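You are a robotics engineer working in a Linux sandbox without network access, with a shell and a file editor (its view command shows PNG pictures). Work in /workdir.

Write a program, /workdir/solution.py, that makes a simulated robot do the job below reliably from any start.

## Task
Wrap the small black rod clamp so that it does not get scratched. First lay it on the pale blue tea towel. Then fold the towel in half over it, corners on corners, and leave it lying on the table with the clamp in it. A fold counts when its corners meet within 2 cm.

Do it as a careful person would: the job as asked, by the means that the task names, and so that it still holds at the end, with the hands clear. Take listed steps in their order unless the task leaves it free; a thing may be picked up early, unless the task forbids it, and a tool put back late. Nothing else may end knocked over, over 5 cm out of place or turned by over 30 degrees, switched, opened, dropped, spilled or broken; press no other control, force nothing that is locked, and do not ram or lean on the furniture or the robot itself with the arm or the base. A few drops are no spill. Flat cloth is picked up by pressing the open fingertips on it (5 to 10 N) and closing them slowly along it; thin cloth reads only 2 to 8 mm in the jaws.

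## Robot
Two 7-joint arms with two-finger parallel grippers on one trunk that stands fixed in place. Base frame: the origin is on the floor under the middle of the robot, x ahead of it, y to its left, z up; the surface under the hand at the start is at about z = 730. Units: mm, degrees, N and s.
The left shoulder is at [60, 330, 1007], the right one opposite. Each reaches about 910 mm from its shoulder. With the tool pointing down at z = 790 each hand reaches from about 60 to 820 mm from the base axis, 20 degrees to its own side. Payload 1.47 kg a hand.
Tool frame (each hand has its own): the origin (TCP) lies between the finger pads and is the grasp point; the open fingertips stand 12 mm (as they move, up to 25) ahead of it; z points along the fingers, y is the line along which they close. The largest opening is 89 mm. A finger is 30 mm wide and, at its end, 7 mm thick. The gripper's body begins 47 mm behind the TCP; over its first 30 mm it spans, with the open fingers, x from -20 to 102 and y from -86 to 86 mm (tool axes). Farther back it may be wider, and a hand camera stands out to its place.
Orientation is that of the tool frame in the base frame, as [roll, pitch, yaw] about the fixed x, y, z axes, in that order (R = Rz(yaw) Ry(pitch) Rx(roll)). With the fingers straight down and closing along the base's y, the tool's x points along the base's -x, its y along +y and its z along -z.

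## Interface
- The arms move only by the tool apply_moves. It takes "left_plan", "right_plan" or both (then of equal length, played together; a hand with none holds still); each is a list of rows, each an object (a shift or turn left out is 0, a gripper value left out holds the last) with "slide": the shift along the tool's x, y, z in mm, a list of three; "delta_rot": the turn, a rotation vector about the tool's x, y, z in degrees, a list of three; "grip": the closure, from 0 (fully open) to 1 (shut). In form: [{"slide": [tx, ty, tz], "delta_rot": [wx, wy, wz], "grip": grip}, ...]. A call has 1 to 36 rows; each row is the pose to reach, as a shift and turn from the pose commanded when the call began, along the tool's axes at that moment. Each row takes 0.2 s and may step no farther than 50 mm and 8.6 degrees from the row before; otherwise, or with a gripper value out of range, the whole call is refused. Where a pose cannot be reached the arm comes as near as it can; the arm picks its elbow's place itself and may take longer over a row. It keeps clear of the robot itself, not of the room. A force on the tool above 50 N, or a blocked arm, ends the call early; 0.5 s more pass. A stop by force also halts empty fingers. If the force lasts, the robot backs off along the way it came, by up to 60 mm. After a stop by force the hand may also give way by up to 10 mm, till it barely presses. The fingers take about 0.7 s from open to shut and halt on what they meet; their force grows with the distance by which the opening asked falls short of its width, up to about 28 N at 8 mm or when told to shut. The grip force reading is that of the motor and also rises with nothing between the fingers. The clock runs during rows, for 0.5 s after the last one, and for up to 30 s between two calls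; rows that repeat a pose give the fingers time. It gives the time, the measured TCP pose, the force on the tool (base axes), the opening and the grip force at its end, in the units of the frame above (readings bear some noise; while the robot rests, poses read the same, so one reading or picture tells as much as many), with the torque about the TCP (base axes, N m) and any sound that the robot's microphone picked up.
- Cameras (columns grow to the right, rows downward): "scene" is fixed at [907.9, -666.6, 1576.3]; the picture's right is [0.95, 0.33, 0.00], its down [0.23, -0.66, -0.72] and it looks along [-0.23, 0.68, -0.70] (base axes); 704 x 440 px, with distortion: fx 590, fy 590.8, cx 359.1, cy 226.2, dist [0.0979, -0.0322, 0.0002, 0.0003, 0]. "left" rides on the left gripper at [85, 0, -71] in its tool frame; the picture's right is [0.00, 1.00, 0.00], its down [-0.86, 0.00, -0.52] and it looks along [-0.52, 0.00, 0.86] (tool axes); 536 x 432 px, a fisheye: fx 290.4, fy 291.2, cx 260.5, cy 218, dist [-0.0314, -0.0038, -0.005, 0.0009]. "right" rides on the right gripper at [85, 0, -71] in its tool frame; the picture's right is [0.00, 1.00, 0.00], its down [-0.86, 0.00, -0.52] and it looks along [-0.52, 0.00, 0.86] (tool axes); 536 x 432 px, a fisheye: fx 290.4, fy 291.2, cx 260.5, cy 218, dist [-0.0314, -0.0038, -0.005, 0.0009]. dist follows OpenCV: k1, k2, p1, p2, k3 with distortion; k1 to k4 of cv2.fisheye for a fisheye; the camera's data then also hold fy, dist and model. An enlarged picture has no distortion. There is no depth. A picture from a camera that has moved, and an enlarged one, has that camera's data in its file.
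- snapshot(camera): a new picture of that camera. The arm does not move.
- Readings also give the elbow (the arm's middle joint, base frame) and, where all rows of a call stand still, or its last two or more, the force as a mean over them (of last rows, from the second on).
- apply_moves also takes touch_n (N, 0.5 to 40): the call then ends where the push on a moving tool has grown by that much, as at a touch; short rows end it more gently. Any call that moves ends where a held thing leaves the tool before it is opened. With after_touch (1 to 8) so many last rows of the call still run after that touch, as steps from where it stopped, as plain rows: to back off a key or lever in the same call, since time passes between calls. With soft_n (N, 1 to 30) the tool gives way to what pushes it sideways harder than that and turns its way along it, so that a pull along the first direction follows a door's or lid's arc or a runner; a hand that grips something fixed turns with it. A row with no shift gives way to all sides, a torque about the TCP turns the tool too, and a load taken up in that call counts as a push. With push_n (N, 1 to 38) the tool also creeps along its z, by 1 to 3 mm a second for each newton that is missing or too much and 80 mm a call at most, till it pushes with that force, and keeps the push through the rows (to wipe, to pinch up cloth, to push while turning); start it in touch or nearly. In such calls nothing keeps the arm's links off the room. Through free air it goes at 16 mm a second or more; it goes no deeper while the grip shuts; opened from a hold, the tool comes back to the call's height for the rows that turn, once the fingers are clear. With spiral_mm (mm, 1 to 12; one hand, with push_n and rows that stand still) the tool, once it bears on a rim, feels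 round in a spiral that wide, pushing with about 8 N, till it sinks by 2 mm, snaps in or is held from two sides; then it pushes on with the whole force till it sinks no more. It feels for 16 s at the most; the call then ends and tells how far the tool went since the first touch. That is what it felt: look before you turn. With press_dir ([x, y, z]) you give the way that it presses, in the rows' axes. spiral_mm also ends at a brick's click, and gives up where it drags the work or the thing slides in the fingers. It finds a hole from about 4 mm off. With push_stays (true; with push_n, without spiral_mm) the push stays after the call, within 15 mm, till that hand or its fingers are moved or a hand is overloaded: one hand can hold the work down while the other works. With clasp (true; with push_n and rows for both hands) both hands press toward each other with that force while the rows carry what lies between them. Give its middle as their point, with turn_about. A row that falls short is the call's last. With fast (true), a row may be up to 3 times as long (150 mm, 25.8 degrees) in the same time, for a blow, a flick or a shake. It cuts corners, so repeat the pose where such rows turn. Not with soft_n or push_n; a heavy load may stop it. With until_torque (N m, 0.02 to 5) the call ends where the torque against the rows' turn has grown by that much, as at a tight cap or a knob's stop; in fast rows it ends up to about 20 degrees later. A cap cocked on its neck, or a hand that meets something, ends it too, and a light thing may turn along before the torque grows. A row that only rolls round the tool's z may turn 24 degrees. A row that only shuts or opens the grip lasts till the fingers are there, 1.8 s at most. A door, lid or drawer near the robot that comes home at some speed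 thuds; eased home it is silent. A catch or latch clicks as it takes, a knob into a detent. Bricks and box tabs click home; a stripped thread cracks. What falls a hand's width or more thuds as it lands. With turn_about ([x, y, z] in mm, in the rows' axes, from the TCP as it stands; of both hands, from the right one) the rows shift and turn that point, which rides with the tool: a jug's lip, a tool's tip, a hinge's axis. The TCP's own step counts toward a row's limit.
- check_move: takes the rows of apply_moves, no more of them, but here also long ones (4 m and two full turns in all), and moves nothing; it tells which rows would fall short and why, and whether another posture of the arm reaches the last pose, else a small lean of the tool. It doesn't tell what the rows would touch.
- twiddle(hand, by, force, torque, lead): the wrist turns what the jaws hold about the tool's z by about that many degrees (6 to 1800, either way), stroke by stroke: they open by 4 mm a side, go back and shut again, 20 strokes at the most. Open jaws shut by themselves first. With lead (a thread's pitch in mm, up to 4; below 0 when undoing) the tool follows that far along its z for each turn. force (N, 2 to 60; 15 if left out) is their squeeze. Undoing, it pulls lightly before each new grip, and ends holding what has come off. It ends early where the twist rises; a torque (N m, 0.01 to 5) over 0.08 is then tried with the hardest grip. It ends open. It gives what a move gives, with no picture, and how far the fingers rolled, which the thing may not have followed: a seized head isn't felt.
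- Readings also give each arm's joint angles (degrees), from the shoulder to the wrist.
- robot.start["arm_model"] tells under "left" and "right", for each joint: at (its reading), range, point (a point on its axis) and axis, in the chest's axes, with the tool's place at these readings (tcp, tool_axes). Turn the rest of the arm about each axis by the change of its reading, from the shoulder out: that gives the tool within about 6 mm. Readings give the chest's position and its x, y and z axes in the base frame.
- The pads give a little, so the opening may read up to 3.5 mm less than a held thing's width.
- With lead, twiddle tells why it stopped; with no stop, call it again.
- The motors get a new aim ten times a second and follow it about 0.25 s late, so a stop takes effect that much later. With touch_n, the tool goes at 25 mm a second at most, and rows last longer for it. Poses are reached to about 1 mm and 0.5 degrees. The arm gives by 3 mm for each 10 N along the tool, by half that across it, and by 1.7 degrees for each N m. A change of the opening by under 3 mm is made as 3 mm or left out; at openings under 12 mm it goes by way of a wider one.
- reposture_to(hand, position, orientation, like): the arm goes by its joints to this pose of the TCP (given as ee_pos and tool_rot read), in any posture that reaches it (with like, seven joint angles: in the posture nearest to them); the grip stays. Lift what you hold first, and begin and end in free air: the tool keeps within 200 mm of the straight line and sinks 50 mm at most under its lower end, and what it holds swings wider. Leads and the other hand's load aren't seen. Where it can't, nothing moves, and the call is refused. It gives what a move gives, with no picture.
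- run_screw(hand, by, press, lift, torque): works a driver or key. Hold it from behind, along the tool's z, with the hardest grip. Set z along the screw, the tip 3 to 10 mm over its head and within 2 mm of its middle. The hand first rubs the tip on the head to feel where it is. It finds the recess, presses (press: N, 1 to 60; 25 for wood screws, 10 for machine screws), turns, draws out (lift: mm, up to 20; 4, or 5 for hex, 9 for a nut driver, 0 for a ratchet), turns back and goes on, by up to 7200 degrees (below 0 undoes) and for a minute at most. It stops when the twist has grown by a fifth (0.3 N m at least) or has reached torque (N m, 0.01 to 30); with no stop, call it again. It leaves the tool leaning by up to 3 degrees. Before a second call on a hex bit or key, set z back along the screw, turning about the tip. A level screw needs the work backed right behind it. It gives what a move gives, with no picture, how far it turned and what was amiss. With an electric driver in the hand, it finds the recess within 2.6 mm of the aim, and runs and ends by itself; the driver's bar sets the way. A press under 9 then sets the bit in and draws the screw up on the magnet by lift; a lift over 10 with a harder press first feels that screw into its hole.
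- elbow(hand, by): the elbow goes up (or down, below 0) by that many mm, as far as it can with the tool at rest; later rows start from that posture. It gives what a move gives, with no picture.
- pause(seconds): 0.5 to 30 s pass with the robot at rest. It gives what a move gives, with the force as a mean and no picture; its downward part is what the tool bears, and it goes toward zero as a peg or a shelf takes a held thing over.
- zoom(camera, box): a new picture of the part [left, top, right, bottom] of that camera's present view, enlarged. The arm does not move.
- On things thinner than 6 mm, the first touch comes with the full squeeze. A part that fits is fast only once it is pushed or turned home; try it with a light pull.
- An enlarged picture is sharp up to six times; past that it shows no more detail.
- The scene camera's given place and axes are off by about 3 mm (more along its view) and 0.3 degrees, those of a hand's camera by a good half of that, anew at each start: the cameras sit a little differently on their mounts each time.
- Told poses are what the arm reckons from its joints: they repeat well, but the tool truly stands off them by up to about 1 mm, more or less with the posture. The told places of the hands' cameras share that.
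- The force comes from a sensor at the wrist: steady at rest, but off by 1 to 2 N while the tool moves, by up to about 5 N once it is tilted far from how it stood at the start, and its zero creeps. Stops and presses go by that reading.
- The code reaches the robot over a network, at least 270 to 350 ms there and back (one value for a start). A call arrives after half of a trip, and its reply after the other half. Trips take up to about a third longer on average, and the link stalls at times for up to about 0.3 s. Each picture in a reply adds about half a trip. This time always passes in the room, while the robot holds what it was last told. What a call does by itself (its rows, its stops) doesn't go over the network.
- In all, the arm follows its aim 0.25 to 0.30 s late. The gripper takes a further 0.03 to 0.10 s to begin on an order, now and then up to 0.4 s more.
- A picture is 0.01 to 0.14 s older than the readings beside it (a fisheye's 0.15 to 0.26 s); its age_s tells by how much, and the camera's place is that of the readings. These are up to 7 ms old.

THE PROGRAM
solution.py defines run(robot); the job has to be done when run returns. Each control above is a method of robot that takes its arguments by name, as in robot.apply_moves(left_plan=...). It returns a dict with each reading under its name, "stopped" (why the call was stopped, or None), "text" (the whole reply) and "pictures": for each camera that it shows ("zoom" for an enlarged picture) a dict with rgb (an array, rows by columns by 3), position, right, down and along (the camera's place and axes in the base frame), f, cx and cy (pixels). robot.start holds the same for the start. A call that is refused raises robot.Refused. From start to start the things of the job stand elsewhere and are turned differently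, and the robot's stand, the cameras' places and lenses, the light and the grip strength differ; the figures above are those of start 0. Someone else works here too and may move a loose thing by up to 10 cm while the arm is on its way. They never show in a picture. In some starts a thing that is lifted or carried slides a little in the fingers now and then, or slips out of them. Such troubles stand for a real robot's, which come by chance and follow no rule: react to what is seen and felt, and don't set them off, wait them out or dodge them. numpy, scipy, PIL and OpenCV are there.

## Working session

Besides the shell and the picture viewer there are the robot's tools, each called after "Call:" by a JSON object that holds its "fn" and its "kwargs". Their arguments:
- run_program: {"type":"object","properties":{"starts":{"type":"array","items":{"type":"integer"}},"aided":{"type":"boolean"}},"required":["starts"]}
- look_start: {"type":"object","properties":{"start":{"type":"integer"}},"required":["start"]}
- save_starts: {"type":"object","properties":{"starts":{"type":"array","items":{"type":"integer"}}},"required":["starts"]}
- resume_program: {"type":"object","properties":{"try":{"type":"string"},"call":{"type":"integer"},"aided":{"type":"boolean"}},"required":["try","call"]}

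Start 0 reads:
t: 0.0
left_ee_pos: [605.2, 150.6, 951.2]
left_tool_rot: [-180.0, 0.0, 180.0]
left_force: [0.0, 0.0, 0.0]
left_wrist_torque: [0.0, 0.0, 0.0]
left_grip_width: 88.7
left_gripper_force: 0.0
left_joint angles: [-24.9, 31.3, 55.3, 91.6, -26.8, 71.3, -144.8]
left_elbow: [240.1, 366.1, 1241.8]
right_ee_pos: [468.9, -265.9, 957.9]
right_tool_rot: [180.0, 0.0, -180.0]
right_force: [0.0, 0.0, 0.0]
right_wrist_torque: [0.0, 0.0, 0.0]
right_grip_width: 88.7
right_gripper_force: 0.0
right_joint angles: [83.7, -28.5, -66.4, 127.8, -28.3, 67.2, -148.1]
right_elbow: [93.8, -456.0, 1274.9]
chest position: [0.1, 0.1, 1007.0]
chest axes: [[1.0, -0.0004, 0.0], [0.0004, 1.0, 0.0], [0.0, 0.0, 1.0]]
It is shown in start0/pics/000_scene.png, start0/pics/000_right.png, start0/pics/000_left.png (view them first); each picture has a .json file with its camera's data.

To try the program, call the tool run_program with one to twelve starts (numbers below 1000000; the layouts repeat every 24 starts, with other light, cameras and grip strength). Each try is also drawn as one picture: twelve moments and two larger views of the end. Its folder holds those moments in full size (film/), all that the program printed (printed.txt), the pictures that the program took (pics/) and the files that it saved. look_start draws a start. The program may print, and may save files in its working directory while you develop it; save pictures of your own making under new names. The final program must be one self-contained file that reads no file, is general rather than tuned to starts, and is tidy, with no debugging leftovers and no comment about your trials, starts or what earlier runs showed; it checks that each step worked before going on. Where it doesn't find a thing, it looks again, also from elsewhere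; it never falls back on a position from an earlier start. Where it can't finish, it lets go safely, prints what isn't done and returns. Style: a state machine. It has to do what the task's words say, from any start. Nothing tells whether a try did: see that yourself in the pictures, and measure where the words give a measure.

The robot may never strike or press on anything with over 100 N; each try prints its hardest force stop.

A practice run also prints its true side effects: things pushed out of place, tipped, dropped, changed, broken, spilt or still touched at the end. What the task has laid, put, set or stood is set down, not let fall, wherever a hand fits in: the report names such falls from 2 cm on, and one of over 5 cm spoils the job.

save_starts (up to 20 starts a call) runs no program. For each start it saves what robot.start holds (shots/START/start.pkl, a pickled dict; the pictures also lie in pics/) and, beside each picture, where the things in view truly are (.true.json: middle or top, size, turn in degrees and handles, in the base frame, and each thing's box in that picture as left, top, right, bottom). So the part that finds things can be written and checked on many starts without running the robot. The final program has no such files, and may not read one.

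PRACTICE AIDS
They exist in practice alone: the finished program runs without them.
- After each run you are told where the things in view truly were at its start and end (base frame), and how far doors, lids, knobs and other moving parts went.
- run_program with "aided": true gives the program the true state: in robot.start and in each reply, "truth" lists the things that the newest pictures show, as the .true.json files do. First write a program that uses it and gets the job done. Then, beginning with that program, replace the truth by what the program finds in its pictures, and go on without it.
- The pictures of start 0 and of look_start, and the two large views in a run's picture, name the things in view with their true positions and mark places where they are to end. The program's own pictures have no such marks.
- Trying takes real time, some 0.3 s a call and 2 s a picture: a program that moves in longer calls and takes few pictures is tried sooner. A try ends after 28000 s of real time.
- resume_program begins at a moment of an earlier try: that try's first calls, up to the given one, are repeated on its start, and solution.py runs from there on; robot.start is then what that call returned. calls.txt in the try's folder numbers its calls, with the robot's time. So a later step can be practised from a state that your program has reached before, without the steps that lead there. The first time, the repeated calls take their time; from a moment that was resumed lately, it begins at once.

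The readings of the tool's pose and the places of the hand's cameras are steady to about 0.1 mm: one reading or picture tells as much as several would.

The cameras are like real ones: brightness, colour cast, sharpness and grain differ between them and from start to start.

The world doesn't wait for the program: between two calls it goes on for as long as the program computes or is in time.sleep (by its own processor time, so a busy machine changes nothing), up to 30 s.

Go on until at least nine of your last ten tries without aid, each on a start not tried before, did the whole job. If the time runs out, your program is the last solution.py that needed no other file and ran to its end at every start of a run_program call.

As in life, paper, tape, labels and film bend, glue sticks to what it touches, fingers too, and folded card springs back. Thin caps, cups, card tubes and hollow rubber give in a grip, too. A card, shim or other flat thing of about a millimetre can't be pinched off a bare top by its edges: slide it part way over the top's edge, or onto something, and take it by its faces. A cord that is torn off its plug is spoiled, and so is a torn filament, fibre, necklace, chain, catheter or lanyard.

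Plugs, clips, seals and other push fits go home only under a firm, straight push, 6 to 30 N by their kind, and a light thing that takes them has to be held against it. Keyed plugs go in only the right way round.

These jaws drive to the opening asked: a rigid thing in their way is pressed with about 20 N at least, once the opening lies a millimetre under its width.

```bash
cd /workdir; ls -laR . | head -50; cat start0/pics/*.json; nproc; python3 -c "import cv2, numpy, scipy; print(cv2.__version__, numpy.__version__, scipy.__version__)"
```

```text
.:
total 16
drwxr-xr-x  4 agent agent 4096 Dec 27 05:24 .
drwxr-xr-x 22 root  root  4096 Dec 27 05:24 ..
drwxr-xr-x  2 agent agent 4096 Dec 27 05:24 pics
drwxr-xr-x  3 agent agent 4096 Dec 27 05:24 start0

./pics:
total 8
drwxr-xr-x 2 agent agent 4096 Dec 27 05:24 .
drwxr-xr-x 4 agent agent 4096 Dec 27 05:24 ..

./start0:
total 12
drwxr-xr-x 3 agent agent 4096 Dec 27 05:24 .
drwxr-xr-x 4 agent agent 4096 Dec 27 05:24 ..
drwxr-xr-x 2 agent agent 4096 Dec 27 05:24 pics

./start0/pics:
total 1028
drwxr-xr-x 2 agent agent   4096 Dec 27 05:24 .
drwxr-xr-x 3 agent agent   4096 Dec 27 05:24 ..
-rw-r--r-- 1 agent agent    267 Jan  1  1970 000_left.json
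-rw-r--r-- 1 agent agent 299719 Jan  1  1970 000_left.png
-rw-r--r-- 1 agent agent    272 Jan  1  1970 000_right.json
-rw-r--r-- 1 agent agent 280617 Jan  1  1970 000_right.png
-rw-r--r-- 1 agent agent    273 Jan  1  1970 000_scene.json
-rw-r--r-- 1 agent agent 445108 Jan  1  1970 000_scene.png
{"position": [520.3, 150.7, 1021.6], "right": [-0.0, 1.0, -0.0004], "down": [0.8555, 0.0002, 0.518], "along": [0.518, -0.0004, -0.8555], "f": 290.4, "cx": 260.5, "cy": 218.0, "fy": 291.2, "dist": [-0.0314, -0.0038, -0.005, 0.0009], "model": "fisheye", "age_s": 0.183}{"position": [383.8, -266.3, 1028.9], "right": [-0.0008, 1.0, -0.0002], "down": [0.8556, 0.0007, 0.5176], "along": [0.5176, 0.0002, -0.8556], "f": 290.4, "cx": 260.5, "cy": 218.0, "fy": 291.2, "dist": [-0.0314, -0.0038, -0.005, 0.0009], "model": "fisheye", "age_s": 0.224}{"position": [907.9, -666.6, 1576.3], "right": [0.9451, 0.3268, 0.0], "down": [0.2282, -0.6599, -0.7158], "along": [-0.234, 0.6765, -0.6983], "f": 590.0, "cx": 359.1, "cy": 226.2, "fy": 590.8, "dist": [0.0979, -0.0322, 0.0002, 0.0003, 0], "model": "radial", "age_s": 0.081}2
4.12.0 2.3.5 1.16.1
```

View /workdir/start0/pics/000_scene.png

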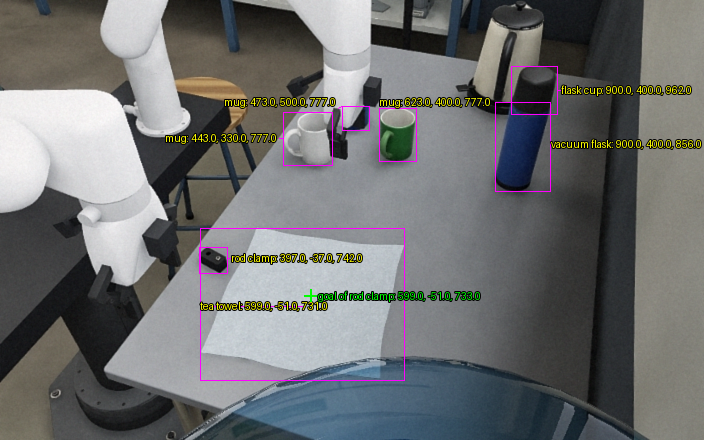

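View /workdir/start0/pics/000_right.png

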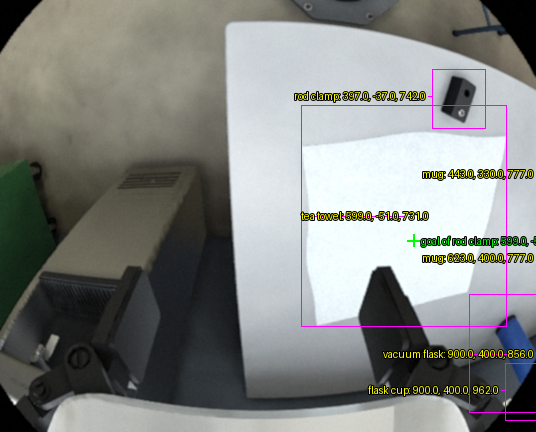

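View /workdir/start0/pics/000_left.png

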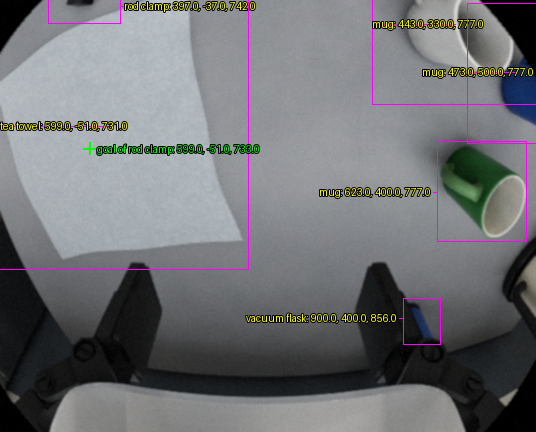

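Call:
{"fn": "save_starts", "kwargs": {"starts": [0,1,2,3,4,5,6,7,8,9,10,11,12,13,14,15,16,17,18,19]}}

```text
shots/0: start.pkl, pics/000_scene.true.json, pics/000_right.true.json, pics/000_left.true.json
shots/1: start.pkl, pics/000_scene.true.json, pics/000_right.true.json, pics/000_left.true.json
shots/2: start.pkl, pics/000_scene.true.json, pics/000_right.true.json, pics/000_left.true.json
shots/3: start.pkl, pics/000_scene.true.json, pics/000_right.true.json, pics/000_left.true.json
shots/4: start.pkl, pics/000_scene.true.json, pics/000_right.true.json, pics/000_left.true.json
shots/5: start.pkl, pics/000_scene.true.json, pics/000_right.true.json, pics/000_left.true.json
shots/6: start.pkl, pics/000_scene.true.json, pics/000_right.true.json, pics/000_left.true.json
shots/7: start.pkl, pics/000_scene.true.json, pics/000_right.true.json, pics/000_left.true.json
shots/8: start.pkl, pics/000_scene.true.json, pics/000_right.true.json, pics/000_left.true.json
shots/9: start.pkl, pics/000_scene.true.json, pics/000_right.true.json, pics/000_left.true.json
shots/10: start.pkl, pics/000_scene.true.json, pics/000_right.true.json, pics/000_left.true.json
shots/11: start.pkl, pics/000_scene.true.json, pics/000_right.true.json, pics/000_left.true.json
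shots/12: start.pkl, pics/000_scene.true.json, pics/000_right.true.json, pics/000_left.true.json
shots/13: start.pkl, pics/000_scene.true.json, pics/000_right.true.json, pics/000_left.true.json
shots/14: start.pkl, pics/000_scene.true.json, pics/000_right.true.json, pics/000_left.true.json
shots/15: start.pkl, pics/000_scene.true.json, pics/000_right.true.json, pics/000_left.true.json
shots/16: start.pkl, pics/000_scene.true.json, pics/000_right.true.json, pics/000_left.true.json
shots/17: start.pkl, pics/000_scene.true.json, pics/000_right.true.json, pics/000_left.true.json
shots/18: start.pkl, pics/000_scene.true.json, pics/000_right.true.json, pics/000_left.true.json
shots/19: start.pkl, pics/000_scene.true.json, pics/000_right.true.json, pics/000_left.true.json
```

Call:
{"fn": "save_starts", "kwargs": {"starts": [20,21,22,23,24,25,26,27,28,29,30,31,32,33,34,35,36,37,38,39]}}

```text
shots/20: start.pkl, pics/000_scene.true.json, pics/000_right.true.json, pics/000_left.true.json
shots/21: start.pkl, pics/000_scene.true.json, pics/000_right.true.json, pics/000_left.true.json
shots/22: start.pkl, pics/000_scene.true.json, pics/000_right.true.json, pics/000_left.true.json
shots/23: start.pkl, pics/000_scene.true.json, pics/000_right.true.json, pics/000_left.true.json
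shots/24: start.pkl, pics/000_scene.true.json, pics/000_right.true.json, pics/000_left.true.json
shots/25: start.pkl, pics/000_scene.true.json, pics/000_right.true.json, pics/000_left.true.json
shots/26: start.pkl, pics/000_scene.true.json, pics/000_right.true.json, pics/000_left.true.json
shots/27: start.pkl, pics/000_scene.true.json, pics/000_right.true.json, pics/000_left.true.json
shots/28: start.pkl, pics/000_scene.true.json, pics/000_right.true.json, pics/000_left.true.json
shots/29: start.pkl, pics/000_scene.true.json, pics/000_right.true.json, pics/000_left.true.json
shots/30: start.pkl, pics/000_scene.true.json, pics/000_right.true.json, pics/000_left.true.json
shots/31: start.pkl, pics/000_scene.true.json, pics/000_right.true.json, pics/000_left.true.json
shots/32: start.pkl, pics/000_scene.true.json, pics/000_right.true.json, pics/000_left.true.json
shots/33: start.pkl, pics/000_scene.true.json, pics/000_right.true.json, pics/000_left.true.json
shots/34: start.pkl, pics/000_scene.true.json, pics/000_right.true.json, pics/000_left.true.json
shots/35: start.pkl, pics/000_scene.true.json, pics/000_right.true.json, pics/000_left.true.json
shots/36: start.pkl, pics/000_scene.true.json, pics/000_right.true.json, pics/000_left.true.json
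shots/37: start.pkl, pics/000_scene.true.json, pics/000_right.true.json, pics/000_left.true.json
shots/38: start.pkl, pics/000_scene.true.json, pics/000_right.true.json, pics/000_left.true.json
shots/39: start.pkl, pics/000_scene.true.json, pics/000_right.true.json, pics/000_left.true.json
```

```bash
cd /workdir; ls shots/0 shots/0/pics; cat shots/0/pics/000_scene.true.json; echo; python3 -c "
import pickle
s=pickle.load(open('shots/0/start.pkl','rb'))
for k,v in s.items():
    if k=='pictures':
        for c,p in v.items(): print(c,{a:(b if a!='rgb' else b.shape) for a,b in p.items()})
    else: print(k,':',v)
"
cat > mont.py <<'E'
import sys,cv2,numpy as np
def mont(ims,cols,out,scale=1.0,labels=None):
    h=max(i.shape[0] for i in ims); w=max(i.shape[1] for i in ims)
    rows=(len(ims)+cols-1)//cols
    M=np.zeros((rows*h,cols*w,3),np.uint8)
    for k,i in enumerate(ims):
        i=i.copy()
        if labels: cv2.putText(i,str(labels[k]),(5,25),0,0.8,(0,255,255),2)
        M[(k//cols)*h:(k//cols)*h+i.shape[0],(k%cols)*w:(k%cols)*w+i.shape[1]]=i
    if scale!=1: M=cv2.resize(M,None,fx=scale,fy=scale,interpolation=cv2.INTER_AREA)
    cv2.imwrite(out,M)
E
mkdir -p v; python3 -c "
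from mont import *
for a in (0,12):
    mont([cv2.imread(f'shots/{i}/pics/000_scene.png') for i in range(a,a+12)],3,f'v/scene{a}.png',0.9,list(range(a,a+12)))
"
```

```text
shots/0:
pics
start.pkl

shots/0/pics:
000_left.json
000_left.png
000_left.true.json
000_right.json
000_right.png
000_right.true.json
000_scene.json
000_scene.png
000_scene.true.json
{"time_s": 0.0, "things": [{"name": "rod clamp", "centre": [397.0, -37.0, 742.0], "size": [50.0, 24.0, 24.0], "yaw": -14.0, "tilt": 0, "foot_top_z": [730.0, 754.0], "box": [199, 247, 227, 273]}, {"name": "tea towel", "centre": [599.0, -51.0, 731.0], "corners": [[475.0, -222.0, 731.0], [773.0, -171.0, 731.0], [728.0, 129.0, 731.0], [430.0, 79.0, 731.0]], "top_z": 733.0, "own_corners": [[728.0, 129.0, 731.0], [430.0, 79.0, 731.0], [475.0, -222.0, 731.0], [773.0, -171.0, 731.0]], "lies_open": 1.0, "box": [200, 228, 404, 380]}, {"name": "tea table top", "top": [715.0, 300.0, 730.0], "size": [1184.0, 734.0], "yaw": -90.0}, {"name": "mug", "centre": [443.0, 330.0, 777.0], "size": [116.0, 78.0, 95.0], "yaw": -140.0, "tilt": 0, "foot_top_z": [730.0, 825.0], "handles": [[402.0, 296.0, 785.0]], "box": [283, 112, 332, 165]}, {"name": "mug", "centre": [623.0, 400.0, 777.0], "size": [116.0, 78.0, 95.0], "yaw": -100.0, "tilt": 0, "foot_top_z": [730.0, 825.0], "handles": [[614.0, 347.0, 785.0]], "box": [379, 108, 416, 161]}, {"name": "flask cup", "centre": [900.0, 400.0, 962.0], "size": [74.0, 72.0, 66.0], "yaw": -90.0, "tilt": 0, "foot_top_z": [929.0, 995.0], "box": [511, 66, 557, 114]}, {"name": "vacuum flask", "centre": [900.0, 400.0, 856.0], "size": [76.0, 76.0, 253.0], "yaw": -90.0, "tilt": 0, "foot_top_z": [730.0, 983.0], "box": [495, 102, 550, 191]}, {"name": "mug", "centre": [473.0, 500.0, 777.0], "size": [116.0, 78.0, 95.0], "yaw":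 180.0, "tilt": 0, "foot_top_z": [730.0, 825.0], "handles": [[420.0, 500.0, 785.0]], "box": [342, 106, 369, 130]}]}
stopped : None
text : t: 0.0
left_ee_pos: [605.2, 150.6, 951.2]
left_tool_rot: [-180.0, 0.0, 180.0]
left_force: [0.0, 0.0, 0.0]
left_wrist_torque: [0.0, 0.0, 0.0]
left_grip_width: 88.7
left_gripper_force: 0.0
left_joint angles: [-24.9, 31.3, 55.3, 91.6, -26.8, 71.3, -144.8]
left_elbow: [240.1, 366.1, 1241.8]
right_ee_pos: [468.9, -265.9, 957.9]
right_tool_rot: [180.0, 0.0, -180.0]
right_force: [0.0, 0.0, 0.0]
right_wrist_torque: [0.0, 0.0, 0.0]
right_grip_width: 88.7
right_gripper_force: 0.0
right_joint angles: [83.7, -28.5, -66.4, 127.8, -28.3, 67.2, -148.1]
right_elbow: [93.8, -456.0, 1274.9]
chest position: [0.1, 0.1, 1007.0]
chest axes: [[1.0, -0.0004, 0.0], [0.0004, 1.0, 0.0], [0.0, 0.0, 1.0]]
t : 0.0
left_ee_pos : [605.2, 150.6, 951.2]
left_tool_rot : [-180.0, 0.0, 180.0]
left_force : [0.0, 0.0, 0.0]
left_wrist_torque : [0.0, 0.0, 0.0]
left_grip_width : 88.7
left_gripper_force : 0.0
left_joint angles : [-24.9, 31.3, 55.3, 91.6, -26.8, 71.3, -144.8]
left_elbow : [240.1, 366.1, 1241.8]
right_ee_pos : [468.9, -265.9, 957.9]
right_tool_rot : [180.0, 0.0, -180.0]
right_force : [0.0, 0.0, 0.0]
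right_wrist_torque : [0.0, 0.0, 0.0]
right_grip_width : 88.7
right_gripper_force : 0.0
right_joint angles : [83.7, -28.5, -66.4, 127.8, -28.3, 67.2, -148.1]
right_elbow : [93.8, -456.0, 1274.9]
chest position : [0.1, 0.1, 1007.0]
chest axes : [[1.0, -0.0004, 0.0], [0.0004, 1.0, 0.0], [0.0, 0.0, 1.0]]
scene {'position': array([ 907.9, -666.6, 1576.3]), 'right': array([0.9451, 0.3268, 0.    ]), 'down': array([ 0.2282, -0.6599, -0.7158]), 'along': array([-0.234 ,  0.6765, -0.6983]), 'f': 590.0, 'cx': 359.1, 'cy': 226.2, 'fy': 590.8, 'dist': array([ 0.0979, -0.0322,  0.0002,  0.0003,  0.    ]), 'model': 'radial', 'age_s': 0.081, 'rgb': (440, 704, 3)}
right {'position': array([ 383.8, -266.3, 1028.9]), 'right': array([-8.e-04,  1.e+00, -2.e-04]), 'down': array([8.556e-01, 7.000e-04, 5.176e-01]), 'along': array([ 5.176e-01,  2.000e-04, -8.556e-01]), 'f': 290.4, 'cx': 260.5, 'cy': 218.0, 'fy': 291.2, 'dist': array([-0.0314, -0.0038, -0.005 ,  0.0009]), 'model': 'fisheye', 'age_s': 0.224, 'rgb': (432, 536, 3)}
left {'position': array([ 520.3,  150.7, 1021.6]), 'right': array([-0.e+00,  1.e+00, -4.e-04]), 'down': array([8.555e-01, 2.000e-04, 5.180e-01]), 'along': array([ 5.180e-01, -4.000e-04, -8.555e-01]), 'f': 290.4, 'cx': 260.5, 'cy': 218.0, 'fy': 291.2, 'dist': array([-0.0314, -0.0038, -0.005 ,  0.0009]), 'model': 'fisheye', 'age_s': 0.183, 'rgb': (432, 536, 3)}
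arm_model : {'left': {'at': [-24.91, 31.31, 55.27, 91.57, -26.8, 71.35, -144.83], 'range': [[-175.0, 175.0], [-116.0, 118.0], [-175.0, 175.0], [-3.0, 181.0], [-175.0, 175.0], [-95.0, 178.0], [-175.0, 175.0]], 'point': [[60.0, 330.0, 0.0], [60.0, 330.0, 0.0], [198.1, 394.1, 250.3], [239.5, 365.8, 234.8], [542.9, 194.5, 191.0], [542.9, 194.5, 191.0], [605.0, 150.7, 94.0]], 'axis': [[0.0, 0.0, -1.0], [-0.4212, 0.9069, 0.0], [-0.4713, -0.2189, -0.8543], [0.3969, 0.8124, -0.4271], [-0.7744, 0.5462, 0.3193], [0.5764, 0.8172, 0.0001], [-0.0005, 0.0002, 1.0]], 'slides': [False, False, False, False, False, False, False], 'tcp': [605.1, 150.7, -55.8], 'tool_axes': [[-1.0, 0.0004, -0.0005], [0.0004, 1.0, -0.0002], [0.0005, -0.0002, -1.0]]}, 'right': {'at': [83.73, -28.45, -66.4, 127.77, -28.26, 67.19, -148.09], 'range': [[-175.0, 175.0], [-116.0, 118.0], [-175.0, 175.0], [-3.0, 181.0], [-175.0, 175.0], [-95.0, 178.0], [-175.0, 175.0]], 'point': [[60.0, -330.0, 0.0], [60.0, -330.0, 0.0], [44.8, -468.8, 257.6], [94.6, -455.6, 267.6], [404.4, -305.8, 197.8], [404.4, -305.8, 197.8], [468.9, -265.6, 100.8]], 'axis': [[0.0, 0.0, 1.0], [-0.994, 0.1092, 0.0], [-0.052, -0.4736, 0.8792], [-0.31, 0.8446, 0.4366], [0.7823, 0.4875, -0.3877], [-0.5289, 0.8487, 0.0001], [0.0, 0.0001, -1.0]], 'slides': [False, False, False, False, False, False, False], 'tcp': [468.9, -265.6, -49.0], 'tool_axes': [[-1.0, -0.0004, 0.0], [-0.0004, 1.0, 0.0001], [0.0, 0.0001, -1.0]]}}
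```

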